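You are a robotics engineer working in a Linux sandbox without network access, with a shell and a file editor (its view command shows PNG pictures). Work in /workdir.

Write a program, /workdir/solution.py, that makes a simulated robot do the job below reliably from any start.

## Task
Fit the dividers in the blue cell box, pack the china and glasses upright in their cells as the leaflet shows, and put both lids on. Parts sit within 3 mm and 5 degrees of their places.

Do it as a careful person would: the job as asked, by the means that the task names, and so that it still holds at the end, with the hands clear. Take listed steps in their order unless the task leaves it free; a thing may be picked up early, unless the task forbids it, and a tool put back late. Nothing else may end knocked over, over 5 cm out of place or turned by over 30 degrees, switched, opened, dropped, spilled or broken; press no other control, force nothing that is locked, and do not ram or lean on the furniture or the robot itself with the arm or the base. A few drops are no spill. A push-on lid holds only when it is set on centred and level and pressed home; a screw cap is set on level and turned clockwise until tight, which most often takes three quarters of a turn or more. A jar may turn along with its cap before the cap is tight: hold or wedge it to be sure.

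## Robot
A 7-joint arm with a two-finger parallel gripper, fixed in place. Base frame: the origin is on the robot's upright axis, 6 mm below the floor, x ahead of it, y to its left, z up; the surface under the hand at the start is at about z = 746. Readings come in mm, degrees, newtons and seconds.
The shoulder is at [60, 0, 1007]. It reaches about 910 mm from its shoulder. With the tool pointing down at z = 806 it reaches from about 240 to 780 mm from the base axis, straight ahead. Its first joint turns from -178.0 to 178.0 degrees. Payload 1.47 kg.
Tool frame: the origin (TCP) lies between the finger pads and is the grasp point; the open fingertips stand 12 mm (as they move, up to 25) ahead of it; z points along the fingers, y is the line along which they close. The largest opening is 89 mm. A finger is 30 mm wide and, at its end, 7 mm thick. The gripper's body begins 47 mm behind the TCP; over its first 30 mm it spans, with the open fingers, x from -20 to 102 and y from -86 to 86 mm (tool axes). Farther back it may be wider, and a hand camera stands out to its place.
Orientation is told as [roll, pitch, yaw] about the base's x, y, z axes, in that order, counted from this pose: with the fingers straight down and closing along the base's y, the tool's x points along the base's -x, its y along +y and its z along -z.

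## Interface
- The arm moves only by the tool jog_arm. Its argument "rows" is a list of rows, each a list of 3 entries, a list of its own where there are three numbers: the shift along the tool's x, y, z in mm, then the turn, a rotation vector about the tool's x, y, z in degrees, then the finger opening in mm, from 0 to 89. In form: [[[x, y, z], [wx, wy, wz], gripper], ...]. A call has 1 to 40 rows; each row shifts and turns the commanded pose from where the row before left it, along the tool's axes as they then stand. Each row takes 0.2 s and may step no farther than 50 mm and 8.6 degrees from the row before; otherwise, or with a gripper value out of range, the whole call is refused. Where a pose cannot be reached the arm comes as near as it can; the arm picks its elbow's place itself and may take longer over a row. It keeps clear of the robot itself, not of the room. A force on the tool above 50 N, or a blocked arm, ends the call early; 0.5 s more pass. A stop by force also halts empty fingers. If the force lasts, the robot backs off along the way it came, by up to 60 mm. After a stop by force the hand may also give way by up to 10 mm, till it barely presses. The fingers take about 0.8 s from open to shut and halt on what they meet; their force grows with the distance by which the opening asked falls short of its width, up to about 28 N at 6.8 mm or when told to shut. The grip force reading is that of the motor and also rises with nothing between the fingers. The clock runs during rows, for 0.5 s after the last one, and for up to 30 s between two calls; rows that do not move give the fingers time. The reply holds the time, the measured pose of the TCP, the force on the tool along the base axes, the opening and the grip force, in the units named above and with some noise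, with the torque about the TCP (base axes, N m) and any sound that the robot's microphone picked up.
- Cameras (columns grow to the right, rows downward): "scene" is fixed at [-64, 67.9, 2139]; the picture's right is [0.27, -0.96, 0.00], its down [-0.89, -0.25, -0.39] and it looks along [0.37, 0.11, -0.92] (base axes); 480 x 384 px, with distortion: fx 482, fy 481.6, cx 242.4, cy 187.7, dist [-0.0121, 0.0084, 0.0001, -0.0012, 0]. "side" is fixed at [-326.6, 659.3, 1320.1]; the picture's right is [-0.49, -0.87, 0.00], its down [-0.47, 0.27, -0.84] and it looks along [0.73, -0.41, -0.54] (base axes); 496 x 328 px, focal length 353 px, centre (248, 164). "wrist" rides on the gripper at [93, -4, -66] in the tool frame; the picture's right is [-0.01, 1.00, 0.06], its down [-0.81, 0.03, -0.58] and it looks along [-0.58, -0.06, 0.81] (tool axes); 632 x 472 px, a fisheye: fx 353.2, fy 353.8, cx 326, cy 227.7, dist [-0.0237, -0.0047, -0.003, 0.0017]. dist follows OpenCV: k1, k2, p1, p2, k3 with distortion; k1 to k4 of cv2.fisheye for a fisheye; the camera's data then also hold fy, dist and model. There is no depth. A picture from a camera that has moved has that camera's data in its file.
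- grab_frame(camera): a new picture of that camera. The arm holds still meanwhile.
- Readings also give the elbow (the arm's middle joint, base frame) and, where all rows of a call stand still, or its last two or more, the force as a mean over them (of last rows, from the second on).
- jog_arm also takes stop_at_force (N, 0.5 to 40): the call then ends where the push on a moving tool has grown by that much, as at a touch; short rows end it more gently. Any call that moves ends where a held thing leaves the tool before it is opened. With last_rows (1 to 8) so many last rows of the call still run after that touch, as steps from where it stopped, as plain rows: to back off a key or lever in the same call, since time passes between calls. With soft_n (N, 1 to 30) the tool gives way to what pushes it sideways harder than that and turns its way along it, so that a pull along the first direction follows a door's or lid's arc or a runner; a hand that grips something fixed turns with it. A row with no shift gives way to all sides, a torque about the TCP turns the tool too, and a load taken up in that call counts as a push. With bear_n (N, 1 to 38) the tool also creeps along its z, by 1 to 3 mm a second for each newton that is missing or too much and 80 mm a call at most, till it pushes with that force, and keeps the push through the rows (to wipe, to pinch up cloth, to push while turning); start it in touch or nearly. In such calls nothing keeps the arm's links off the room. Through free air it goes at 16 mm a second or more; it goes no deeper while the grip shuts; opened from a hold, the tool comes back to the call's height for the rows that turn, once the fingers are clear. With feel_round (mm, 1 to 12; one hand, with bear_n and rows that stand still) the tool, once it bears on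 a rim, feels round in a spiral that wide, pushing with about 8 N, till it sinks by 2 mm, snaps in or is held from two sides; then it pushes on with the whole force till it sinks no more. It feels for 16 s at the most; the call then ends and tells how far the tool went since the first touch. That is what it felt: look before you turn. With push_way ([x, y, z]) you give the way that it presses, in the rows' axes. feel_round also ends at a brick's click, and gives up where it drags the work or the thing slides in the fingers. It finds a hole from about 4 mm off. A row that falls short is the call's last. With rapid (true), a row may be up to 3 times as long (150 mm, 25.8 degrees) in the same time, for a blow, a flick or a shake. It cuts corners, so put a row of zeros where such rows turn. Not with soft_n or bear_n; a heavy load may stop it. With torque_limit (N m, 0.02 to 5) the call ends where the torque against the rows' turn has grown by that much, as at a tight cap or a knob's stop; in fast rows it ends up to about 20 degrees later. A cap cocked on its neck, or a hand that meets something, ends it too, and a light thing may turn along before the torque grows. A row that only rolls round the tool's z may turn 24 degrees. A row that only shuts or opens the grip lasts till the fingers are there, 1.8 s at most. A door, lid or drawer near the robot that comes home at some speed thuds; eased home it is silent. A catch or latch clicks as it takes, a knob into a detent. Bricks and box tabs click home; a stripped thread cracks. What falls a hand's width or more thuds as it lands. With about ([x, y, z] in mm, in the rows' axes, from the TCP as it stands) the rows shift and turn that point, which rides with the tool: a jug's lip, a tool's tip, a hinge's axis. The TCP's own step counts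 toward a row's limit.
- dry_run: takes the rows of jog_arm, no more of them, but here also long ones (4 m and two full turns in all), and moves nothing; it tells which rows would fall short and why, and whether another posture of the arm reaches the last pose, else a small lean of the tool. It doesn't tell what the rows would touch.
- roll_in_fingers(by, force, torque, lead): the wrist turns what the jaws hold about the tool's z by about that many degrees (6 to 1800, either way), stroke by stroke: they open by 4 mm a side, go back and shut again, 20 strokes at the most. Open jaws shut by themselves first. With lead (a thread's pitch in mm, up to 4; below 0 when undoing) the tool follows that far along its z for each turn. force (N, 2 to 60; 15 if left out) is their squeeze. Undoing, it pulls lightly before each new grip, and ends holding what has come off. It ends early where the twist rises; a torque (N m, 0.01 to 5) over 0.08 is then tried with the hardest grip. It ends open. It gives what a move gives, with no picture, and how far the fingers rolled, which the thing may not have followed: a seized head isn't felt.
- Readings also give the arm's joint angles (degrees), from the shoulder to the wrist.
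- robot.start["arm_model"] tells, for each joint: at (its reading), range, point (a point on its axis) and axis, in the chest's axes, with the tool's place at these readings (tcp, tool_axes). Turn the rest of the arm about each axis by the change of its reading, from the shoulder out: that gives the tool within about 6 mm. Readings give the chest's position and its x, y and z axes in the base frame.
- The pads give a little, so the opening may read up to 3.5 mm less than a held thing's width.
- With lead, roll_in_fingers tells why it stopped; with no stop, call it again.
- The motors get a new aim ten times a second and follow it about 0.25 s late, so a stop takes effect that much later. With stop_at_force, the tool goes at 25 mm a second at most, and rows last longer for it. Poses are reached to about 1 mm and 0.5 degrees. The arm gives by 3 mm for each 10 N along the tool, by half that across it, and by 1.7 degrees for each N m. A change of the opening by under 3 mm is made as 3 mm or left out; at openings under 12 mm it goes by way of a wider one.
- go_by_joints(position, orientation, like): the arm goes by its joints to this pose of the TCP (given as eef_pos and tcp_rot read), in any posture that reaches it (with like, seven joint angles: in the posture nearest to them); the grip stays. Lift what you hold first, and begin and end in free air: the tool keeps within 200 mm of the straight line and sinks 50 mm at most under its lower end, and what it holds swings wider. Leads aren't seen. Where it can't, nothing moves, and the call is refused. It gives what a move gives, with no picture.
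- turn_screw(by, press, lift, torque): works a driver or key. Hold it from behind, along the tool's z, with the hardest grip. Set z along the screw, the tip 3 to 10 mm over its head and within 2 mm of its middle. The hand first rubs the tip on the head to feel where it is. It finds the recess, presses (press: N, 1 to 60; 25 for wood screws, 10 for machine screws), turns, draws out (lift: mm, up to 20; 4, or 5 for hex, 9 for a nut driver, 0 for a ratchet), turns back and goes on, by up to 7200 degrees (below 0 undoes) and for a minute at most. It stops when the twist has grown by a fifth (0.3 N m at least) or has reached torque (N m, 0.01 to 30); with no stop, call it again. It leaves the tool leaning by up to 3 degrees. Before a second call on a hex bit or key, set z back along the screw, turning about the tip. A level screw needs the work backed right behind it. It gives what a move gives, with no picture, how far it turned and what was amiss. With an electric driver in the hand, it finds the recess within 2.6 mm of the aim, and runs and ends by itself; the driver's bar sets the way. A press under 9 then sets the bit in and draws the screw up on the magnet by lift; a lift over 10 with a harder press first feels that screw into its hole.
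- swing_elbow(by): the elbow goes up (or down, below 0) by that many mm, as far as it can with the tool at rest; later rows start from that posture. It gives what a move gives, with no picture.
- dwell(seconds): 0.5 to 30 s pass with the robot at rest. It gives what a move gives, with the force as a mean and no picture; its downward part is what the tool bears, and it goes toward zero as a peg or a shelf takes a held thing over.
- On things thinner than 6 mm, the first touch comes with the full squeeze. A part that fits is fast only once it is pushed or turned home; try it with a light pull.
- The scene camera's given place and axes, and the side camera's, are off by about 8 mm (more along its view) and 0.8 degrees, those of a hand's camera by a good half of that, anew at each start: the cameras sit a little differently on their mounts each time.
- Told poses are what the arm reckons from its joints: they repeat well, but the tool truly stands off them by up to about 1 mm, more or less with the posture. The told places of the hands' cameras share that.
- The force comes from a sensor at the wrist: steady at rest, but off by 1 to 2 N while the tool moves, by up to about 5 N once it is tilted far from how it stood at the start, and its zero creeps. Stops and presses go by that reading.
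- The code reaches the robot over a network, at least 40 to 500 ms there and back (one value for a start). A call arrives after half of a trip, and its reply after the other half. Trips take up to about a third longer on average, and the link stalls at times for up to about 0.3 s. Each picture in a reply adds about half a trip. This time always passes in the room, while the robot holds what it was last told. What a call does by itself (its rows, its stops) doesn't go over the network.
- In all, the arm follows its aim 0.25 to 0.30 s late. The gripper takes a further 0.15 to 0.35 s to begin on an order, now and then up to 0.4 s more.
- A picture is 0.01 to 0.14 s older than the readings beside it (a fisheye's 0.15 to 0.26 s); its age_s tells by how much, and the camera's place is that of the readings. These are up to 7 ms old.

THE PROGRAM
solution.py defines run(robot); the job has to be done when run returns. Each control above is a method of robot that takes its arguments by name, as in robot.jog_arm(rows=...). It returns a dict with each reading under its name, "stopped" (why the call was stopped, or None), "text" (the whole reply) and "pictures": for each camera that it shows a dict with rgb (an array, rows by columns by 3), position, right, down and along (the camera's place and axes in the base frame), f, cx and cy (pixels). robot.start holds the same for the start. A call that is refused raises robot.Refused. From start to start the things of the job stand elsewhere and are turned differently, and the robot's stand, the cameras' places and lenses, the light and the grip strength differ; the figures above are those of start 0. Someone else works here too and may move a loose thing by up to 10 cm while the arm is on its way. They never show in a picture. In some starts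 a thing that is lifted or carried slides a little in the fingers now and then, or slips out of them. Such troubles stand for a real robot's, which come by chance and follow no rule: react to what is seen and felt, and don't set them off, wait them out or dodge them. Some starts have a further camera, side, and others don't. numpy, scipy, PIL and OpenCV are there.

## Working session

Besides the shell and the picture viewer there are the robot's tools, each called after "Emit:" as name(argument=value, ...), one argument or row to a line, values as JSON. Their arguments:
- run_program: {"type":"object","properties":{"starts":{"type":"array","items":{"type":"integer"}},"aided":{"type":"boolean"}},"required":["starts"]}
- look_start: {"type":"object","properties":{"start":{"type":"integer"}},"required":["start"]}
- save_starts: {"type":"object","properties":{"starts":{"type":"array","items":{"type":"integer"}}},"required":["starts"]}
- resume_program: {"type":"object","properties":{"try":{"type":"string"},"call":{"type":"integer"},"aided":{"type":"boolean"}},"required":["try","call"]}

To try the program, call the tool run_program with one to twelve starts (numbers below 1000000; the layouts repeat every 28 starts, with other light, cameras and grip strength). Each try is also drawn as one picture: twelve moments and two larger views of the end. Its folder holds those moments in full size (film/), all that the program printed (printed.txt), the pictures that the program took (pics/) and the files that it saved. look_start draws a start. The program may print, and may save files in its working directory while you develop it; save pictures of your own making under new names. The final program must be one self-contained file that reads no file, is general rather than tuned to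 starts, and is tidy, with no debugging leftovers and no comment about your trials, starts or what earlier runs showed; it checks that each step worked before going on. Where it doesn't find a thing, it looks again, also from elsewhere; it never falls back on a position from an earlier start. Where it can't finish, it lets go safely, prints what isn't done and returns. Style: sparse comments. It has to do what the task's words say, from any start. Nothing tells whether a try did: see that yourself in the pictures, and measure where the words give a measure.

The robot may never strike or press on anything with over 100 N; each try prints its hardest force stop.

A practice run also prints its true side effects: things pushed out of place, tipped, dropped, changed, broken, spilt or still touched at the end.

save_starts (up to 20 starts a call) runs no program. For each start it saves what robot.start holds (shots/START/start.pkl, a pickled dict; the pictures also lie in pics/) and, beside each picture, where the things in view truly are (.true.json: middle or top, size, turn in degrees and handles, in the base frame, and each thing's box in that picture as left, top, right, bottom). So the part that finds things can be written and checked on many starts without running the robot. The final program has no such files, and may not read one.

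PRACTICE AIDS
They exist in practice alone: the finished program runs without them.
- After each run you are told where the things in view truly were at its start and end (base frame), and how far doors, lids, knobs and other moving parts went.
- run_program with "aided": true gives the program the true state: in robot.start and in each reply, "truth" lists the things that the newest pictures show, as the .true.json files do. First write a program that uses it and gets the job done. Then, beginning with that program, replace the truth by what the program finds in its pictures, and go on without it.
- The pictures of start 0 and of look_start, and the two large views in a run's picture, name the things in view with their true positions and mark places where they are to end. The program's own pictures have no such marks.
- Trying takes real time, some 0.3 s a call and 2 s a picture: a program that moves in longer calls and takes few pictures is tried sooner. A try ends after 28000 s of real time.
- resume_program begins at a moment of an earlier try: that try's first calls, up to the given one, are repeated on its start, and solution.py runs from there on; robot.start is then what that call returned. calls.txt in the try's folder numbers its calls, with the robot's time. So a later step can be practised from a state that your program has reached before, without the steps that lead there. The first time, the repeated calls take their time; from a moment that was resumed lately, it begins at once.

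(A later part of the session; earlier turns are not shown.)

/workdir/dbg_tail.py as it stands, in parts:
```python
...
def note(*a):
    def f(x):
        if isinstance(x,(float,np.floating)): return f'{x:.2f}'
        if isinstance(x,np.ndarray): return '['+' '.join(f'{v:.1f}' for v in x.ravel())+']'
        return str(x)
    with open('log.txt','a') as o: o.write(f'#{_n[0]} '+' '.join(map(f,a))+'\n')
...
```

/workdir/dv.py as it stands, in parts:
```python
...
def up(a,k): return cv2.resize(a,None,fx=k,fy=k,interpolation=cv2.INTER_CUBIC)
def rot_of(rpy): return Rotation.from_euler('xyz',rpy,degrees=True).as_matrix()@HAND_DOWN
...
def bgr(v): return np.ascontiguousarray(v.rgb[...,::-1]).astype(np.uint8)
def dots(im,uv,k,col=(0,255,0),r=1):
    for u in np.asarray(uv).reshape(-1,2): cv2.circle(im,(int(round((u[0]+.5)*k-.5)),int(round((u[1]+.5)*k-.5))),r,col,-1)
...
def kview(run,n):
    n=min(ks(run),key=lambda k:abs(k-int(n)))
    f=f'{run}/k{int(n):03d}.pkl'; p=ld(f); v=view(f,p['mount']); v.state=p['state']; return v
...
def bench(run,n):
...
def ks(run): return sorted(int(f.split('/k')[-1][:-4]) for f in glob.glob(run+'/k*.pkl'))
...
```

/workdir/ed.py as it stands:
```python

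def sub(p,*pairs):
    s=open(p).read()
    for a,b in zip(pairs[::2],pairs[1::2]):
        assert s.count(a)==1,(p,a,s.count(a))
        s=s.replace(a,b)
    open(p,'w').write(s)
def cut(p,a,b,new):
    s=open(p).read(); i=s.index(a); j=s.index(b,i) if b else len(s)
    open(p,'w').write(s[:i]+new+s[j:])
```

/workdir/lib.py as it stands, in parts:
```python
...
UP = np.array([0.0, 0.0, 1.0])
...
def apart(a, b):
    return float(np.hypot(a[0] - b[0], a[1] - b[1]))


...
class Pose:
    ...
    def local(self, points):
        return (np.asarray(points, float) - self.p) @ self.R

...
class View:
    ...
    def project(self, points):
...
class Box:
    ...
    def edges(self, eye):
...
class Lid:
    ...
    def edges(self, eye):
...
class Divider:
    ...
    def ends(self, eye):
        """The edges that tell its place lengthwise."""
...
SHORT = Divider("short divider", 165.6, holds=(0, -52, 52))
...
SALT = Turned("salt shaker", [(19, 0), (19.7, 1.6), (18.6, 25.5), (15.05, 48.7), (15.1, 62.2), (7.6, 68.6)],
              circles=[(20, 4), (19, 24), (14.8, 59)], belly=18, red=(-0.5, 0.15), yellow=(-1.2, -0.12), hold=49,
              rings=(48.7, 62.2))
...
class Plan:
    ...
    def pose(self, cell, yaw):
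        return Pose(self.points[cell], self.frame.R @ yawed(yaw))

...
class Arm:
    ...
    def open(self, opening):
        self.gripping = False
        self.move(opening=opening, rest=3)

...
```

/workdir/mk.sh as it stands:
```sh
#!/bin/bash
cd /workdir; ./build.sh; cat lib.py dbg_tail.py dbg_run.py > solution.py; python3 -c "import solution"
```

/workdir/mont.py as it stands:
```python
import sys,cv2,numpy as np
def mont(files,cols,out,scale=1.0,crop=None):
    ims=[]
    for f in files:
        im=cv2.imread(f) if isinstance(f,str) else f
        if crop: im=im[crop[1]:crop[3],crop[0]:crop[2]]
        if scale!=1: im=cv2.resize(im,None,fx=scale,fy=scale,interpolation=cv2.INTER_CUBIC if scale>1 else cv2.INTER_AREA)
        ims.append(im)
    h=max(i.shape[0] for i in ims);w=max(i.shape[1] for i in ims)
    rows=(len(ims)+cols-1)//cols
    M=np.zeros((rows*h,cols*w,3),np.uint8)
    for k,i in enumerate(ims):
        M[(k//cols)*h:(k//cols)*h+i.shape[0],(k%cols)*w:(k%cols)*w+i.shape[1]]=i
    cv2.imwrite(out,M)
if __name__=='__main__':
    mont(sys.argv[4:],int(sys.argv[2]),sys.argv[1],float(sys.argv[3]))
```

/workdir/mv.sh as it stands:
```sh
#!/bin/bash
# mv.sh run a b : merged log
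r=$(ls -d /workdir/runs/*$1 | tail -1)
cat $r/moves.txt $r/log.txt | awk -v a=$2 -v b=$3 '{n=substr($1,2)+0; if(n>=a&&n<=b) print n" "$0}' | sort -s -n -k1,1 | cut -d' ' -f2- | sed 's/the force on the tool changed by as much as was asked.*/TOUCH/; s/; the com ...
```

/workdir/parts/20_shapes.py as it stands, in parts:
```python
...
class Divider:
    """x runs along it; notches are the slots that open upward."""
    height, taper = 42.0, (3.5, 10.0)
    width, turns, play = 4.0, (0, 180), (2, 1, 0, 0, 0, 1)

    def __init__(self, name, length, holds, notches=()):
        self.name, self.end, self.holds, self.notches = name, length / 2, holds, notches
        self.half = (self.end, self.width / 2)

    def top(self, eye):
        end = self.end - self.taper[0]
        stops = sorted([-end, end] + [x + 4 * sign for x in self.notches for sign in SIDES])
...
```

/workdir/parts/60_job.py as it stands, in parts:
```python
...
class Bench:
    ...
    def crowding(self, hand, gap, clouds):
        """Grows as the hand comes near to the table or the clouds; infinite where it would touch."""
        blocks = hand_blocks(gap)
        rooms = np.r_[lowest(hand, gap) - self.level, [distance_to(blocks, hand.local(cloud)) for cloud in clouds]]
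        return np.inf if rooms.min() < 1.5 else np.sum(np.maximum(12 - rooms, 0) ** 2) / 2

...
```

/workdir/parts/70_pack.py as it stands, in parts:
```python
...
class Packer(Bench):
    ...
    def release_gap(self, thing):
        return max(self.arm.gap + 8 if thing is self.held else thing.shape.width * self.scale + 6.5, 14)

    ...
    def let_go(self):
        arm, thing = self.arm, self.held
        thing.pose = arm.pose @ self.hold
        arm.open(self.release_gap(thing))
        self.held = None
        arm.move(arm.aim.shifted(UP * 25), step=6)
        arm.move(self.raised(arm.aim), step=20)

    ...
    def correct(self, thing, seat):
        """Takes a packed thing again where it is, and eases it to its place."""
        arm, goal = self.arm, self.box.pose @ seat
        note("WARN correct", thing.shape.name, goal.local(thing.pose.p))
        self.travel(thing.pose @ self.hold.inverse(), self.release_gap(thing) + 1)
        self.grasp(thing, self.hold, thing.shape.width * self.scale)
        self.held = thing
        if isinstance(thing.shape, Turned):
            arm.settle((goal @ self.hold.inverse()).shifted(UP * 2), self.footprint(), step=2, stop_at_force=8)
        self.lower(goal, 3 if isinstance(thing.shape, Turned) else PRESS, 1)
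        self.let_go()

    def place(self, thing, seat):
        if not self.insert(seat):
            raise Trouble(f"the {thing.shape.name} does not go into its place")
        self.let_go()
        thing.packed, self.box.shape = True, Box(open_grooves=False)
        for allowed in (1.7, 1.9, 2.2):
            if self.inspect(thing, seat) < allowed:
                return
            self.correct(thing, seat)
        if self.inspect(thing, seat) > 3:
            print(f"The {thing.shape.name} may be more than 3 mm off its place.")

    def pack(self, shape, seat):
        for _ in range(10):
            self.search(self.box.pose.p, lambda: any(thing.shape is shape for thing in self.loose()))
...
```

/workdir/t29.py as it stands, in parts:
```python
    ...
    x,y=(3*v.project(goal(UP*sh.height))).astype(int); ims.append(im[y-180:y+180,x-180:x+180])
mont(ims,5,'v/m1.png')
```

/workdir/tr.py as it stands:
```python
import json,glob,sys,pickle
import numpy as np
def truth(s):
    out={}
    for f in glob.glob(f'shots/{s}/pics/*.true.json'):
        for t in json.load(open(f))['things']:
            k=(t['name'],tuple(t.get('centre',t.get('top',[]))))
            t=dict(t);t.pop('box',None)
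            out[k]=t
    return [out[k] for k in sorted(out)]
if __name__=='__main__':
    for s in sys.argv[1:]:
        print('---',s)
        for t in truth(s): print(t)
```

View /workdir/runs/015_start34/film.png

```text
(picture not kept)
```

```bash
cd /workdir; ./mv.sh 015_start37 418 422 170; ./mv.sh 015_start34 541 549 150; ./mv.sh 015_start43 297 304 150; ./mv.sh 015_start34 115 152 120 | grep -v " t="; for s in 34 37 41 43; do grep placed runs/015_start$s/log.txt | sed 's/.*placed //; s/\] \[/|/' | awk -F'|' '{print $1}' | sed 's/ shaker//; s/ divider//' | tr '\n' ';'; echo; done
```

```text
#418 box [0.2 -0.3 -0.2] -0.05 0.95 0.61
#418 placed egg cup [-0.3 1.7 -0.5] [1.7 -0.2 0.7] [0.0 0.0 0.0] 0.99
#418 WARN correct egg cup [1.6 0.7 0.0]
#419 t=705.2 [584.8,-29.4,882.2] [-0.4,8.1,-170.5] F=[-0.5,0,-0.7] T=[0.03,-0.09,0.0] gap=50.7 gf=0.1 q=[-3,11,-0,120,4,41,-16.0]  
#420 t=706.1 [584.4,-29.4,883.1] [-0.4,8.2,-170.5] F=[-0.4,0,-0.7] T=[0.02,-0.08,-0.01] gap=50.7 gf=0.1 q=[-3,11,-0,120,4,41,-16.0]  
#421 t=709.6 [584,-29.5,828.2] [-0.5,8.2,-170.5] F=[-0.4,-0.4,-0.1] T=[0.06,-0.07,0.0] gap=50.7 gf=0.1 q=[-4,17,-0,123,4,33,-17.0] row 13: TOUCH
#421 GONE egg cup [584.0 -29.5 828.2]
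#422 t=710.9 [583.9,-28.7,882.4] [0,8.1,-170.4] F=[-0.4,0,-0.6] T=[0.02,-0.07,0.0] gap=50.7 gf=0.1 q=[-3,11,-1,120,3,41,-15.0]  
#541 t=875.8 [529.2,118.7,910.1] [-0.1,20,-154.3] F=[-0.7,1.4,0.1] T=[-0.21,-0.1,-0.08] gap=88.8 gf=0.1 q=[6,-4,7,138,11,26,-21.0]  
#542 box [0.3 -0.4 -0.0] -0.00 0.83 0.60
#542 placed vase [-0.4 -0.5 4.5] [-0.6 -0.3 -4.5] [0.0 0.0 0.0] 0.98
#542 grip pot 0.00 [432.1 7.7 814.8 180.0 0.0 0.0 -0.0]
#543 t=878.0 [487.7,57.4,877.6] [0.2,-0.2,-172.6] F=[-0.2,0.1,0.2] T=[-0.03,-0.04,-0.01] gap=88.8 gf=0.0 q=[2,-0,6,133,-0,48,1.0]  
#544 t=878.9 [487.9,58.3,878.0] [0.2,-0.2,-172.0] F=[-0.5,0.1,-0.1] T=[-0.02,-0.08,-0.01] gap=88.8 gf=0.1 q=[2,0,6,133,-0,48,0.0]  
#545 sight pot [488.1 57.5 743.8] [0.0 -0.2 -0.0] 0.00 0.89 1.00
#546 t=880.7 [488.8,57.1,878.2] [-0.2,0.1,-172.6] F=[-0.5,0.4,0.0] T=[-0.08,-0.08,-0.01] gap=54.7 gf=0.0 q=[2,-0,5,133,0,47,0.0]  
#547 t=883.9 [489,57.2,814.8] [0.2,-0.2,-172.1] F=[-0.2,0.5,0.1] T=[-0.09,-0.03,-0.01] gap=54.7 gf=0.1 q=[2,8,5,136,-2,37,1.0]  
#548 sight pot [487.8 55.0 743.8] [-0.3 -2.5 -0.0] -0.00 0.07 0.97
#548 GONE pot [489.0 57.2 814.8]
#549 t=885.5 [488.4,57.3,878.2] [0.2,0.1,-172.1] F=[-0.2,0.1,0.0] T=[-0.01,-0.04,-0.01] gap=54.7 gf=0.0 q=[2,-0,5,133,-0,47,0.0]  
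#297 box [0.5 0.1 -0.5] 0.13 0.91 0.92
#297 placed glass [1.1 -0.3 0.1] [0.9 0.8 -0.1] [0.0 0.0 0.0] 0.97
#297 grip glass 0.00 [600.3 78.6 826.4 180.0 0.0 0.0 -0.0]
#298 t=499.9 [178.1,587.6,877.6] [0,0,-101.5] F=[0.1,0.2,-0.1] T=[-0.03,0.01,0.01] gap=88.7 gf=0.0 q=[57,32,27,91,-16,60,10.0]  
#299 t=500.8 [178.3,588.7,877.5] [-0.1,0,-101.1] F=[0,0.1,0.1] T=[-0.02,-0.01,0.01] gap=88.7 gf=0.1 q=[57,33,27,91,-16,60,10.0]  
#300 sight glass [179.5 587.7 746.7] [0.9 -0.7 -0.1] -0.00 0.82 1.00
#301 t=502.6 [179.5,587.1,877.0] [-0.1,0,-101.5] F=[-0,0.2,-0.1] T=[-0.03,0,0.02] gap=48.8 gf=0.0 q=[57,32,27,91,-16,60,10.0]  
#302 t=505.5 [179.5,587.4,825.7] [-0.1,0,-101.5] F=[-0.2,-0.1,0.1] T=[0.01,-0.04,0.01] gap=48.8 gf=0.1 q=[58,36,26,94,-18,54,11.0]  
#303 sight glass [180.6 590.1 746.7] [1.1 2.3 0.0] -0.01 0.07 0.97
#303 GONE glass [179.5 587.4 825.7]
#304 t=506.9 [179.6,587,876.4] [-0.1,0,-101.6] F=[-0.3,0.2,-0.2] T=[-0.05,-0.04,0.0] gap=48.8 gf=0.1 q=[57,32,27,91,-16,60,10.0]  
#115 box [-0.1 0.9 0.1] -0.15 0.93 1.00
#115 placed long divider [0.6 0.3 -0.9] [0.6 -0.3 0.9] [0.0 0.1 -0.0] 0.85
#115 grip short divider 0.00 [643.4 -11.6 799.7 132.4 0.0 0.0 -0.0]
#118 sight short divider [690.5 -129.5 749.5] [0.4 -0.4 0.0] -0.08 0.84 1.00
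#121 sight short divider [690.7 -130.7 749.5] [0.1 -1.1 -0.0] -0.03 0.86 0.65
#124 closed 3.90 4.14 [-1.3 0.6 50.5] [0.0 0.0 50.2] [0.0 0.2 0.1]
#126 hold short divider [0.2 0.4 0.0] [-0.0 -0.0 -0.0] 0.69 0.70 3.90
#129 hold short divider [0.8 0.1 -0.0] [-0.0 -0.0 -0.3] 0.57 0.57 3.90
#129 box [-0.0 0.6 0.1] 0.04 0.92 0.89
#133 hold short divider [1.0 0.0 0.0] [0.0 -0.0 0.1] 0.78 0.77 3.90
#133 box [0.1 0.4 -0.0] -0.03 0.79 0.81
#137 lowered 6 [0.2 0.3 37.2] [0.6 0.5 0.8] True
#137 WARN high short divider 37.18
#140 hold short divider [1.3 0.1 -0.0] [-0.0 0.0 -0.1] 0.72 0.72 3.90
#140 box [0.1 1.1 -0.1] -0.06 0.79 0.81
#143 lowered 6 [0.2 0.4 37.3] [0.0 -0.2 0.8] True
#143 WARN high short divider 37.30
#146 hold short divider [-0.0 0.2 -0.0] [-0.0 0.0 0.1] 0.76 0.78 3.90
#146 box [-0.4 -0.4 0.1] -0.15 0.78 0.81
#149 lowered 6 [0.8 0.2 -0.3] [0.1 0.1 0.3] True
#150 lowered 16.00 [1.3 0.3 -0.5] [-0.2 0.1 0.4] True
long [-0.3 -0.6 -1.0;long [0.6 0.3 -0.9;short [-0.2 -1.8 -0.5;short [-0.3 -1.3 -0.4;short [-0.6 -1.5 -1.2;glass [-0.9 0.8 1.7;glass [0.6 0.8 1.6;glass [1.3 0.1 1.7;glass [1.3 0.3 1.2;egg cup [-0.1 0.7 0.3;egg cup [-1.0 -0.6 0.6;egg cup [-0.6 -0.6 1.2;egg cup [-0.1 1.1 -0.5;salt [-1.0 0.7 11.5;pepper [-0.1 0.6 11.4;vase [-0.4 -0.5 4.5;pot [-0.2 -0.0 1.2;pot lid [-0.0 0.2 2.8;box lid [-0.3 -0.4 0.3;
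long [0.3 -0.3 0.2;long [-0.1 -0.4 0.6;short [-0.7 -1.0 -0.2;short [-0.3 -0.8 0.1;short [-0.1 -2.9 -0.3;glass [-0.1 0.6 0.5;glass [0.8 0.3 0.2;glass [0.7 0.5 0.0;glass [-0.2 0.3 0.4;egg cup [-0.1 1.3 -0.5;egg cup [-0.6 0.6 -0.3;egg cup [-0.3 1.7 -0.5;
long [1.2 -0.3 0.1;long [1.2 0.5 0.3;short [-0.7 -1.8 -0.4;short [-0.2 -1.7 0.2;short [-0.1 -1.0 0.1;glass [0.2 0.7 0.8;glass [0.5 -1.5 0.7;glass [0.9 -0.4 0.5;glass [0.3 0.9 0.8;egg cup [0.1 1.1 -0.2;egg cup [-0.2 1.7 -0.5;egg cup [-0.1 0.6 -0.0;egg cup [0.6 1.3 -0.2;salt [-0.5 1.9 11.8;salt [-0.5 0.2 12.2;pepper [0.3 0.3 12.0;vase [-0.6 1.0 2.1;pot [-0.1 0.5 0.8;pot lid [0.4 0.2 2.4;box lid [0.4 0.9 0.2;
long [0.1 -0.7 -0.3;long [0.5 0.3 -0.1;short [-0.5 -1.6 -0.1;short [-0.5 -1.8 -1.1;short [-0.2 -1.4 0.2;glass [-0.5 -0.2 0.8;glass [0.7 -0.3 0.4;glass [1.1 -0.3 0.1;glass [0.6 -0.2 0.3;egg cup [0.1 1.7 -0.3;egg cup [-0.5 0.8 -0.3;egg cup [0.6 0.6 -0.6;egg cup [0.3 1.3 -0.6;egg cup [0.6 0.6 -0.4;salt [-0.5 -1.0 11.8;pepper [-0.2 1.6 11.8;vase [0.3 -0.5 1.8;pot [0.4 0.7 0.6;pot lid [0.2 0.7 1.7;box lid [-0.5 -0.2 0.2;
```

```bash
cd /workdir && cat > t31.py <<'E'
from dv import *
import re,collections
def vecs(l): return [np.array(x.split(),float) for x in re.findall(r'\[([-\d. ]+)\]',l)]
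D=collections.defaultdict(list)
for run in sys.argv[1:]:
    mv={}
    for l in open(run+'/moves.txt'):
        a=re.findall(r'\[([-\d., ]+)\]',l); mv[int(l.split()[0][1:])]=Pose(np.array(eval(a[0])),rot_of(eval(a[1])))
    S=[]
    for l in open(run+'/log.txt'):
        w=l.split(); n=int(w[0][1:])
        if w[1]=='grip': S=[]; ok=True
        if w[1]=='sight': S.append(vecs(l)[0]); first=S[0]-vecs(l)[1] if len(S)==1 else first
        if w[1]=='closed': H=mv[n-1]; hold=vecs(l)[0]
        if w[1] in('SLID','WARN'): ok=False
        if w[1]=='lowered': rel=mv[n+1]; high=vecs(l)[0][2]
        if w[1]=='placed' and ok and 'divider' not in l and 'box' not in l:
            name=l.split('placed ')[1].split(' [')[0]
            b=bench(run,min(k for k in ks(run) if k>n)); t=min((t for t in b.things if t.packed and t.shape.name==name),key=lambda t:apart(t.pose.p,rel.p))
            true=rel.local(t.pose.p)
            D[name].append([true[0]-H.local(p)[0] for p in [first]+S]+[true[0]-hold[0],true[1]-hold[1],true[1],high])
for k,v in D.items(): print(k,len(v),np.mean(v,0),np.std(v,0))
E
python3 t31.py runs/015_start{34,37,41,43}; cat > t32.py <<'E'
from dv import *
ims=[]
for run,n in [(34,118),(34,121),(34,126),(34,133),(43,168)]:
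    run=f'runs/015_start{run}'; b=bench(run,n); v=kview(run,n)
    t=b.held or min((t for t in b.things if t.shape is SHORT),key=lambda t:apart(t.pose.p,v.hand.p)); P=v.hand@b.hold if b.held else t.pose
    im=up(bgr(v),4); e=SHORT.ends(P.local(v.pose.p)/b.scale); dots(im,v.project(P(e.points*b.scale)),4)
    x,y=(4*v.project(v.hand([80,0,7]))).astype(int); y=max(y,180); ims.append(im[y-180:y+180,x-180:x+180])
for run in (34,41):
  for l in [l for l in open(f'runs/015_start{run}/log.txt') if 'sight salt' in l or 'hold salt' in l or 'hold pepp' in l][1::3][:3]:
    r=f'runs/015_start{run}'; n=int(l.split()[0][1:]); b=bench(r,n); v=kview(r,n); t=b.held or [t for t in b.things if t.shape is SALT][0]; P=v.hand@b.hold if b.held else t.pose
    im=up(bgr(v),2); dots(im,v.project(P(SALT.edges(P.local(v.pose.p)/b.scale).points*b.scale)),2,r=0)
    x,y=(2*v.project(P(UP*40))).astype(int); ims.append(im[y-180:y+180,x-180:x+180])
mont(ims[:10],5,'v/m1.png')
E
python3 t32.py
```

```text
glass 16 [ 0.04  0.27  0.28  0.3   0.36  0.31 -0.09] [0.67 0.51 0.61 0.45 0.3  0.39 0.28]
egg cup 15 [ 0.08  0.62  0.85  0.78 -4.02 -3.84 -0.04] [ 0.75  0.71  0.86  0.82 14.53 14.55  0.27]
salt shaker 2 [-0.59 -0.38  0.32  0.14 -0.14  0.11  0.05] [0.71 0.07 0.58 0.35 0.06 0.31 0.25]
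pepper shaker 2 [-1.24  0.04  0.42  0.72 -0.42 -0.02 -0.3 ] [0.31 0.57 0.68 0.8  0.22 0.82 0.4 ]
vase 3 [ 0.05 -0.27 -0.23 -0.31  0.12 -0.15 -0.3 ] [0.58 0.33 0.63 0.62 0.27 0.48 0.42]
pot 3 [ 0.25  0.1   0.17 -0.01  0.04  0.41  0.13] [0.4  0.56 0.97 0.73 0.55 0.46 0.21]
pot lid 3 [0.55 0.46 0.74 0.34 0.35 0.12 0.17] [0.75 0.64 0.66 0.56 0.29 0.51 0.41]
```

View /workdir/v/m1.png

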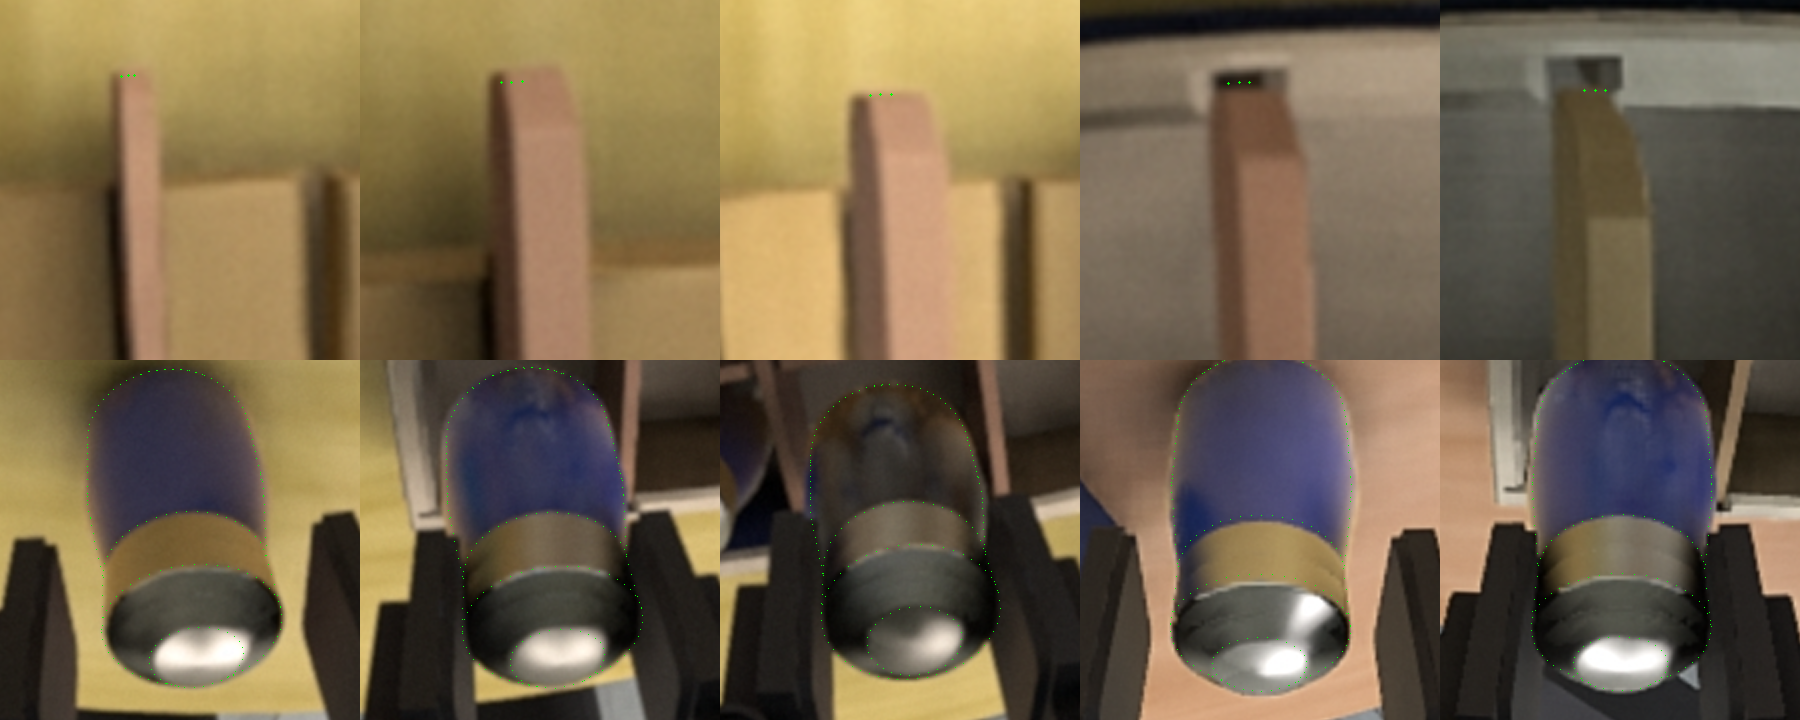

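```bash
cd /workdir && python3 - <<'E'
from ed import *
sub('parts/20_shapes.py','(0, 180), (2, 1, 0, 0, 0, 1)','(0, 180), (0, 1, 0, 0, 0, 1)')
sub('parts/60_job.py','np.sum(np.maximum(12 - rooms, 0) ** 2) / 2','np.sum(np.maximum(12 - rooms, 0) ** 4) / 150')
p='parts/70_pack.py'
sub(p,'''            self.correct(thing, seat)
''','''            try:
                self.correct(thing, seat)
            except Gone:
                note("WARN correct failed")
                self.held = None
''','self.arm.gap + 8 if','self.arm.gap + 7 if','self.scale + 6.5, 14','self.scale + 5.5, 14','self.release_gap(thing) + 1)','self.release_gap(thing))','(1.7, 1.9, 2.2)','(1.8, 2.0, 2.2)')
E
./mk.sh
```

```text
(no output)
```

Emit:
run_program(
  starts=[35,36,38,39,40,42],
)

```text
start 35: the program ran to its end; ended at 1140 s after 636 calls; force stops 0; side effects: none; picture: runs/016_start35/film.png
truly, at the start (base frame, mm): long divider middle [652.0, -91.0, 775.0], turned 130.0 degrees; long divider middle [612.0, -124.0, 775.0], turned 130.0 degrees; short divider middle [632.0, -107.0, 775.0], turned 130.0 degrees; short divider middle [592.0, -140.0, 775.0], turned 130.0 degrees; short divider middle [573.0, -157.0, 775.0], turned 130.0 degrees; cordial glass middle [313.0, 436.0, 786.0], turned -144.0 degrees; cordial glass middle [236.0, 281.0, 786.0], turned -50.0 degrees; cordial glass middle [478.0, 523.0, 786.0], turned 65.0 degrees; cordial glass middle [636.0, 301.0, 786.0], turned -141.0 degrees; egg cup middle [271.0, 329.0, 779.0], turned 29.0 degrees; egg cup middle [210.0, 541.0, 779.0], turned -106.0 degrees; egg cup middle [435.0, 323.0, 779.0], turned -39.0 degrees; egg cup middle [492.0, 402.0, 779.0], turned -66.0 degrees; salt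 shaker middle [418.0, 622.0, 784.0], turned 67.0 degrees; pepper shaker middle [184.0, 418.0, 784.0], turned -127.0 degrees; posy vase middle [306.0, 636.0, 786.0], turned 123.0 degrees
truly, at the end (base frame, mm): long divider middle [551.0, 191.0, 774.0], turned 179.0 degrees; long divider middle [550.0, 135.0, 774.0], turned -1.0 degrees; short divider middle [550.0, 163.0, 774.0], turned -91.0 degrees; short divider middle [607.0, 161.0, 774.0], turned -91.0 degrees; short divider middle [495.0, 164.0, 774.0], turned 89.0 degrees; cordial glass middle [525.0, 220.0, 791.0], turned -177.0 degrees; cordial glass middle [468.0, 221.0, 791.0], turned -83.0 degrees; cordial glass middle [635.0, 217.0, 791.0], turned 29.0 degrees; cordial glass middle [580.0, 217.0, 791.0], turned -145.0 degrees; egg cup middle [524.0, 164.0, 784.0], turned -32.0 degrees; egg cup middle [636.0, 161.0, 784.0], turned 176.0 degrees; egg cup middle [468.0, 166.0, 784.0], turned 3.0 degrees; egg cup middle [579.0, 163.0, 784.0], turned -116.0 degrees; salt shaker middle [465.0, 108.0, 789.0], turned 64.0 degrees; pepper shaker middle [523.0, 108.0, 789.0], turned 154.0 degrees; posy vase middle [576.0, 106.0, 791.0], turned 60.0 degrees
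#140 WARN high short divider 37.85
#473 WARN correct salt shaker [2.1 1.8 0.0]

start 36: the program ran to its end; ended at 676 s after 373 calls; force stops 0; side effects: none; picture: runs/016_start36/film.png
truly, at the start (base frame, mm): long divider middle [708.0, 122.0, 775.0], turned 147.0 degrees; long divider middle [681.0, 80.0, 775.0], turned 147.0 degrees; short divider middle [694.0, 101.0, 775.0], turned 147.0 degrees; short divider middle [667.0, 59.0, 775.0], turned 147.0 degrees; short divider middle [654.0, 39.0, 775.0], turned 147.0 degrees; cordial glass middle [466.0, 216.0, 785.0], turned 136.0 degrees; cordial glass middle [165.0, 400.0, 785.0], turned 44.0 degrees; cordial glass middle [294.0, 416.0, 785.0], turned 44.0 degrees; cordial glass middle [202.0, 453.0, 785.0], turned 64.0 degrees; egg cup middle [294.0, 588.0, 779.0], turned 107.0 degrees; egg cup middle [523.0, 521.0, 779.0], turned 115.0 degrees; egg cup middle [342.0, 515.0, 779.0], turned -138.0 degrees; egg cup middle [152.0, 488.0, 779.0], turned -60.0 degrees; salt shaker middle [253.0, 314.0, 783.0], turned 105.0 degrees; pepper shaker middle [330.0, 643.0, 783.0], turned -105.0 degrees; posy vase middle [41.0, 535.0, 786.0], turned -91.0 degrees
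truly, at the end (base frame, mm): long divider middle [528.0, 409.0, 774.0], turned 177.0 degrees; long divider middle [525.0, 355.0, 774.0], turned 177.0 degrees; short divider middle [527.0, 381.0, 799.0], turned -93.0 degrees; short divider middle [473.0, 384.0, 774.0], turned -93.0 degrees; short divider middle [653.0, 38.0, 775.0], turned 147.0 degrees; cordial glass middle [466.0, 216.0, 785.0], turned 136.0 degrees; cordial glass middle [165.0, 400.0, 785.0], turned 44.0 degrees; cordial glass middle [294.0, 416.0, 785.0], turned 44.0 degrees; cordial glass middle [202.0, 453.0, 785.0], turned 64.0 degrees; egg cup middle [294.0, 588.0, 779.0], turned 107.0 degrees; egg cup middle [523.0, 521.0, 779.0], turned 115.0 degrees; egg cup middle [342.0, 515.0, 779.0], turned -138.0 degrees; egg cup middle [152.0, 488.0, 779.0], turned -60.0 degrees; salt shaker middle [253.0, 314.0, 783.0], turned 105.0 degrees; pepper shaker middle [330.0, 643.0, 783.0], turned -105.0 degrees; posy vase middle [41.0, 535.0, 786.0], turned -91.0 degrees
Stopped: the short divider does not go into its place
Not packed: short divider, glass, glass, glass, glass, egg cup, egg cup, egg cup, egg cup, salt shaker, pepper shaker, vase, pot, pot lid, box lid
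#209 GONE short divider [630.8 267.6 878.3]
#221 GONE short divider [388.8 362.6 877.7]
#242 GONE short divider [529.8 439.4 841.7]
#262 GONE short divider [467.7 274.1 801.6]
#294 WARN high short divider 39.05
#301 WARN high short divider 20.60
#308 WARN high short divider 37.89
#313 WARN high short divider 36.20
#320 WARN high short divider 35.85
#327 WARN high short divider 34.48
#334 WARN high short divider 33.23
#341 WARN high short divider 29.29
#348 WARN high short divider 28.71
#353 WARN high short divider 27.15
#359 WARN high short divider 27.67

start 38: the program ran to its end; ended at 1219 s after 650 calls; force stops 0; side effects: none; picture: runs/016_start38/film.png
truly, at the start (base frame, mm): long divider middle [659.0, 251.0, 761.0], turned 136.0 degrees; long divider middle [618.0, 202.0, 767.0], turned 134.0 degrees; short divider middle [636.0, 220.0, 767.0], turned 134.0 degrees; short divider middle [600.0, 185.0, 767.0], turned 134.0 degrees; short divider middle [582.0, 167.0, 767.0], turned 134.0 degrees; cordial glass middle [229.0, 583.0, 777.0], turned -94.0 degrees; cordial glass middle [179.0, 468.0, 777.0], turned 22.0 degrees; cordial glass middle [128.0, 599.0, 777.0], turned 79.0 degrees; cordial glass middle [146.0, 682.0, 777.0], turned -22.0 degrees; egg cup middle [-69.0, 667.0, 770.0], turned -162.0 degrees; egg cup middle [438.0, 659.0, 770.0], turned 58.0 degrees; egg cup middle [250.0, 528.0, 770.0], turned -10.0 degrees; egg cup middle [112.0, 475.0, 770.0], turned 42.0 degrees; salt shaker middle [403.0, 250.0, 775.0], turned 161.0 degrees; pepper shaker middle [47.0, 628.0, 775.0], turned -103.0 degrees; posy vase middle [340.0, 662.0, 778.0], turned 38.0 degrees
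truly, at the end (base frame, mm): long divider middle [451.0, 467.0, 766.0], turned 150.0 degrees; long divider middle [423.0, 420.0, 766.0], turned -30.0 degrees; short divider middle [437.0, 443.0, 766.0], turned -121.0 degrees; short divider middle [390.0, 471.0, 766.0], turned -121.0 degrees; short divider middle [484.0, 415.0, 766.0], turned -120.0 degrees; cordial glass middle [537.0, 448.0, 782.0], turned -161.0 degrees; cordial glass middle [443.0, 504.0, 782.0], turned -47.0 degrees; cordial glass middle [488.0, 476.0, 782.0], turned -7.0 degrees; cordial glass middle [395.0, 531.0, 782.0], turned -46.0 degrees; egg cup middle [368.0, 485.0, 775.0], turned 161.0 degrees; egg cup middle [507.0, 403.0, 775.0], turned 140.0 degrees; egg cup middle [415.0, 456.0, 775.0], turned -109.0 degrees; egg cup middle [461.0, 429.0, 775.0], turned -71.0 degrees; salt shaker middle [339.0, 438.0, 780.0], turned -178.0 degrees; pepper shaker middle [388.0, 412.0, 780.0], turned -141.0 degrees; posy vase middle [433.0, 382.0, 782.0], turned 0.0 degrees
#141 WARN high short divider 36.36
#474 WARN correct salt shaker [1.9 -0.7 0.0]
#519 GONE vase [338.5 660.6 873.2]

start 39: the program ran to its end; ended at 1030 s after 653 calls; force stops 0; side effects: none; picture: runs/016_start39/film.png
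truly, at the start (base frame, mm): long divider middle [733.0, -147.0, 771.0], turned 113.0 degrees; long divider middle [688.0, -166.0, 771.0], turned 113.0 degrees; short divider middle [710.0, -157.0, 771.0], turned 113.0 degrees; short divider middle [665.0, -175.0, 771.0], turned 113.0 degrees; short divider middle [643.0, -185.0, 771.0], turned 113.0 degrees; cordial glass middle [405.0, 208.0, 781.0], turned 72.0 degrees; cordial glass middle [406.0, 394.0, 781.0], turned 45.0 degrees; cordial glass middle [432.0, 312.0, 781.0], turned -162.0 degrees; cordial glass middle [331.0, 274.0, 781.0], turned 97.0 degrees; egg cup middle [552.0, 393.0, 774.0], turned -47.0 degrees; egg cup middle [257.0, 494.0, 774.0], turned 54.0 degrees; egg cup middle [365.0, 485.0, 774.0], turned 45.0 degrees; egg cup middle [717.0, 172.0, 774.0], turned -46.0 degrees; salt shaker middle [410.0, 114.0, 779.0], turned -36.0 degrees; pepper shaker middle [434.0, 488.0, 779.0], turned 11.0 degrees; posy vase middle [547.0, 469.0, 781.0], turned -177.0 degrees
truly, at the end (base frame, mm): long divider middle [595.0, 151.0, 770.0], turned 126.0 degrees; long divider middle [552.0, 121.0, 770.0], turned 126.0 degrees; short divider middle [573.0, 136.0, 770.0], turned -144.0 degrees; short divider middle [604.0, 93.0, 770.0], turned -144.0 degrees; short divider middle [542.0, 178.0, 770.0], turned -144.0 degrees; cordial glass middle [602.0, 187.0, 786.0], turned 18.0 degrees; cordial glass middle [632.0, 145.0, 786.0], turned -27.0 degrees; cordial glass middle [662.0, 102.0, 786.0], turned 118.0 degrees; cordial glass middle [571.0, 230.0, 786.0], turned 73.0 degrees; egg cup middle [621.0, 71.0, 779.0], turned -101.0 degrees; egg cup middle [560.0, 158.0, 779.0], turned 14.0 degrees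; egg cup middle [590.0, 113.0, 779.0], turned -70.0 degrees; egg cup middle [528.0, 201.0, 779.0], turned -29.0 degrees; salt shaker middle [486.0, 169.0, 784.0], turned -30.0 degrees; pepper shaker middle [517.0, 127.0, 784.0], turned -14.0 degrees; posy vase middle [547.0, 84.0, 786.0], turned 144.0 degrees
#250 GONE glass [430.8 312.3 872.8]
#470 SLID salt shaker [2.1 -0.4 -2.0] [0.4 -0.1 0.0] 0.75
#606 WARN correct pot lid [1.2 -1.8 0.0]

start 40: the program ran to its end; ended at 1075 s after 636 calls; force stops 0; side effects: none; picture: runs/016_start40/film.png
truly, at the start (base frame, mm): long divider middle [670.0, 212.0, 763.0], turned 144.0 degrees; long divider middle [637.0, 167.0, 763.0], turned 144.0 degrees; short divider middle [654.0, 190.0, 763.0], turned 144.0 degrees; short divider middle [621.0, 145.0, 763.0], turned 144.0 degrees; short divider middle [604.0, 123.0, 763.0], turned 144.0 degrees; cordial glass middle [61.0, 729.0, 774.0], turned 176.0 degrees; cordial glass middle [178.0, 573.0, 774.0], turned 143.0 degrees; cordial glass middle [157.0, 475.0, 774.0], turned 58.0 degrees; cordial glass middle [217.0, 657.0, 774.0], turned 119.0 degrees; egg cup middle [64.0, 626.0, 767.0], turned 37.0 degrees; egg cup middle [337.0, 656.0, 767.0], turned -163.0 degrees; egg cup middle [439.0, 662.0, 767.0], turned 103.0 degrees; egg cup middle [300.0, 547.0, 767.0], turned 153.0 degrees; salt shaker middle [224.0, 442.0, 772.0], turned 50.0 degrees; pepper shaker middle [91.0, 521.0, 772.0], turned 152.0 degrees; posy vase middle [364.0, 311.0, 775.0], turned 156.0 degrees
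truly, at the end (base frame, mm): long divider middle [483.0, 461.0, 762.0], turned -36.0 degrees; long divider middle [448.0, 413.0, 762.0], turned -36.0 degrees; short divider middle [417.0, 472.0, 762.0], turned -126.0 degrees; short divider middle [466.0, 436.0, 762.0], turned -126.0 degrees; short divider middle [514.0, 401.0, 762.0], turned -126.0 degrees; cordial glass middle [574.0, 432.0, 780.0], turned 89.0 degrees; cordial glass middle [526.0, 468.0, 780.0], turned 72.0 degrees; cordial glass middle [430.0, 538.0, 780.0], turned 31.0 degrees; cordial glass middle [478.0, 503.0, 780.0], turned 48.0 degrees; egg cup middle [441.0, 455.0, 772.0], turned 86.0 degrees; egg cup middle [489.0, 420.0, 772.0], turned -84.0 degrees; egg cup middle [539.0, 383.0, 772.0], turned 1.0 degrees; egg cup middle [395.0, 491.0, 772.0], turned 142.0 degrees; salt shaker middle [359.0, 441.0, 777.0], turned 39.0 degrees; pepper shaker middle [407.0, 406.0, 777.0], turned 119.0 degrees; posy vase middle [455.0, 371.0, 780.0], turned 160.0 degrees
Stopped: the box lid cannot be gripped where it is
Not packed: box lid
#172 GONE short divider [569.3 221.6 876.1]
#492 SLID salt shaker [2.3 -0.6 -2.4] [0.6 0.1 0.0] 0.67
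#534 WARN correct pepper shaker [0.7 7.1 0.0]

start 42: the program ran to its end; ended at 1263 s after 732 calls; force stops 0; side effects: none; picture: runs/016_start42/film.png
truly, at the start (base frame, mm): long divider middle [609.0, 47.0, 758.0], turned 119.0 degrees; long divider middle [563.0, 22.0, 758.0], turned 119.0 degrees; short divider middle [586.0, 35.0, 758.0], turned 119.0 degrees; short divider middle [540.0, 9.0, 758.0], turned -61.0 degrees; short divider middle [517.0, -3.0, 758.0], turned 119.0 degrees; cordial glass middle [16.0, 616.0, 769.0], turned -179.0 degrees; cordial glass middle [530.0, 437.0, 769.0], turned 8.0 degrees; cordial glass middle [319.0, 397.0, 769.0], turned 36.0 degrees; cordial glass middle [382.0, 735.0, 769.0], turned -7.0 degrees; egg cup middle [289.0, 445.0, 762.0], turned 2.0 degrees; egg cup middle [307.0, 562.0, 762.0], turned 112.0 degrees; egg cup middle [172.0, 414.0, 762.0], turned -76.0 degrees; egg cup middle [214.0, 647.0, 762.0], turned 12.0 degrees; salt shaker middle [163.0, 523.0, 767.0], turned -72.0 degrees; pepper shaker middle [124.0, 637.0, 767.0], turned 60.0 degrees; posy vase middle [434.0, 572.0, 770.0], turned 137.0 degrees
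truly, at the end (base frame, mm): long divider middle [494.0, 320.0, 757.0], turned -51.0 degrees; long divider middle [450.0, 285.0, 757.0], turned 129.0 degrees; short divider middle [472.0, 302.0, 757.0], turned -141.0 degrees; short divider middle [507.0, 259.0, 757.0], turned 39.0 degrees; short divider middle [436.0, 346.0, 757.0], turned -141.0 degrees; cordial glass middle [463.0, 405.0, 774.0], turned 134.0 degrees; cordial glass middle [499.0, 360.0, 774.0], turned -53.0 degrees; cordial glass middle [534.0, 316.0, 774.0], turned -70.0 degrees; cordial glass middle [570.0, 273.0, 774.0], turned -77.0 degrees; egg cup middle [454.0, 323.0, 767.0], turned -120.0 degrees; egg cup middle [488.0, 280.0, 767.0], turned -2.0 degrees; egg cup middle [420.0, 369.0, 767.0], turned -108.0 degrees; egg cup middle [525.0, 237.0, 767.0], turned -112.0 degrees; salt shaker middle [375.0, 332.0, 772.0], turned -109.0 degrees; pepper shaker middle [409.0, 289.0, 772.0], turned 12.0 degrees; posy vase middle [447.0, 244.0, 775.0], turned 106.0 degrees
#313 REGRASP glass
#435 WARN correct egg cup [2.1 0.6 0.0]
#463 SLID egg cup [1.7 -0.1 -5.9] [0.1 0.6 -0.0] 0.85
#489 GONE salt shaker [161.7 521.3 834.2]
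#530 WARN correct salt shaker [0.1 2.5 0.0]
#559 SLID pepper shaker [2.5 0.6 -1.5] [-0.4 0.5 -0.0] 0.80
#563 SLID pepper shaker [-1.0 0.9 4.2] [-0.9 -0.6 -0.0] 0.72
#574 WARN correct pepper shaker [-0.1 2.1 0.0]
#627 REGRASP pot
```

```bash
cd /workdir && ls && wc -l parts/*.py && ls -d */ | head -50
```

```text
build.sh
dbg_run.py
dbg_snap.py
dbg_tail.py
dv.py
ed.py
extra.json
ld.py
lib.py
mk.sh
mont.py
mv.sh
parts
parts_old
pics
refine.py
runs
sh2.py
shots
show.py
solution.py
src
start0
t1.py
t10.py
t11.py
t12.py
t13.py
t14.py
t15.py
t16.py
t17.py
t18.py
t19.py
t2.py
t20.py
t21.py
t22.py
t23.py
t24.py
t25.py
t26.py
t27.py
t28.py
t29.py
t3.py
t30.py
t31.py
t32.py
t4.py
t5.py
t6.py
t7.py
t8.py
t9.py
tr.py
v
zm.py
  106 parts/00_head.py
   59 parts/05_hand.py
  195 parts/10_view.py
  261 parts/20_shapes.py
  254 parts/30_find.py
  172 parts/50_arm.py
  284 parts/60_job.py
  308 parts/70_pack.py
 1639 total
parts/
parts_old/
pics/
runs/
shots/
src/
start0/
v/
```

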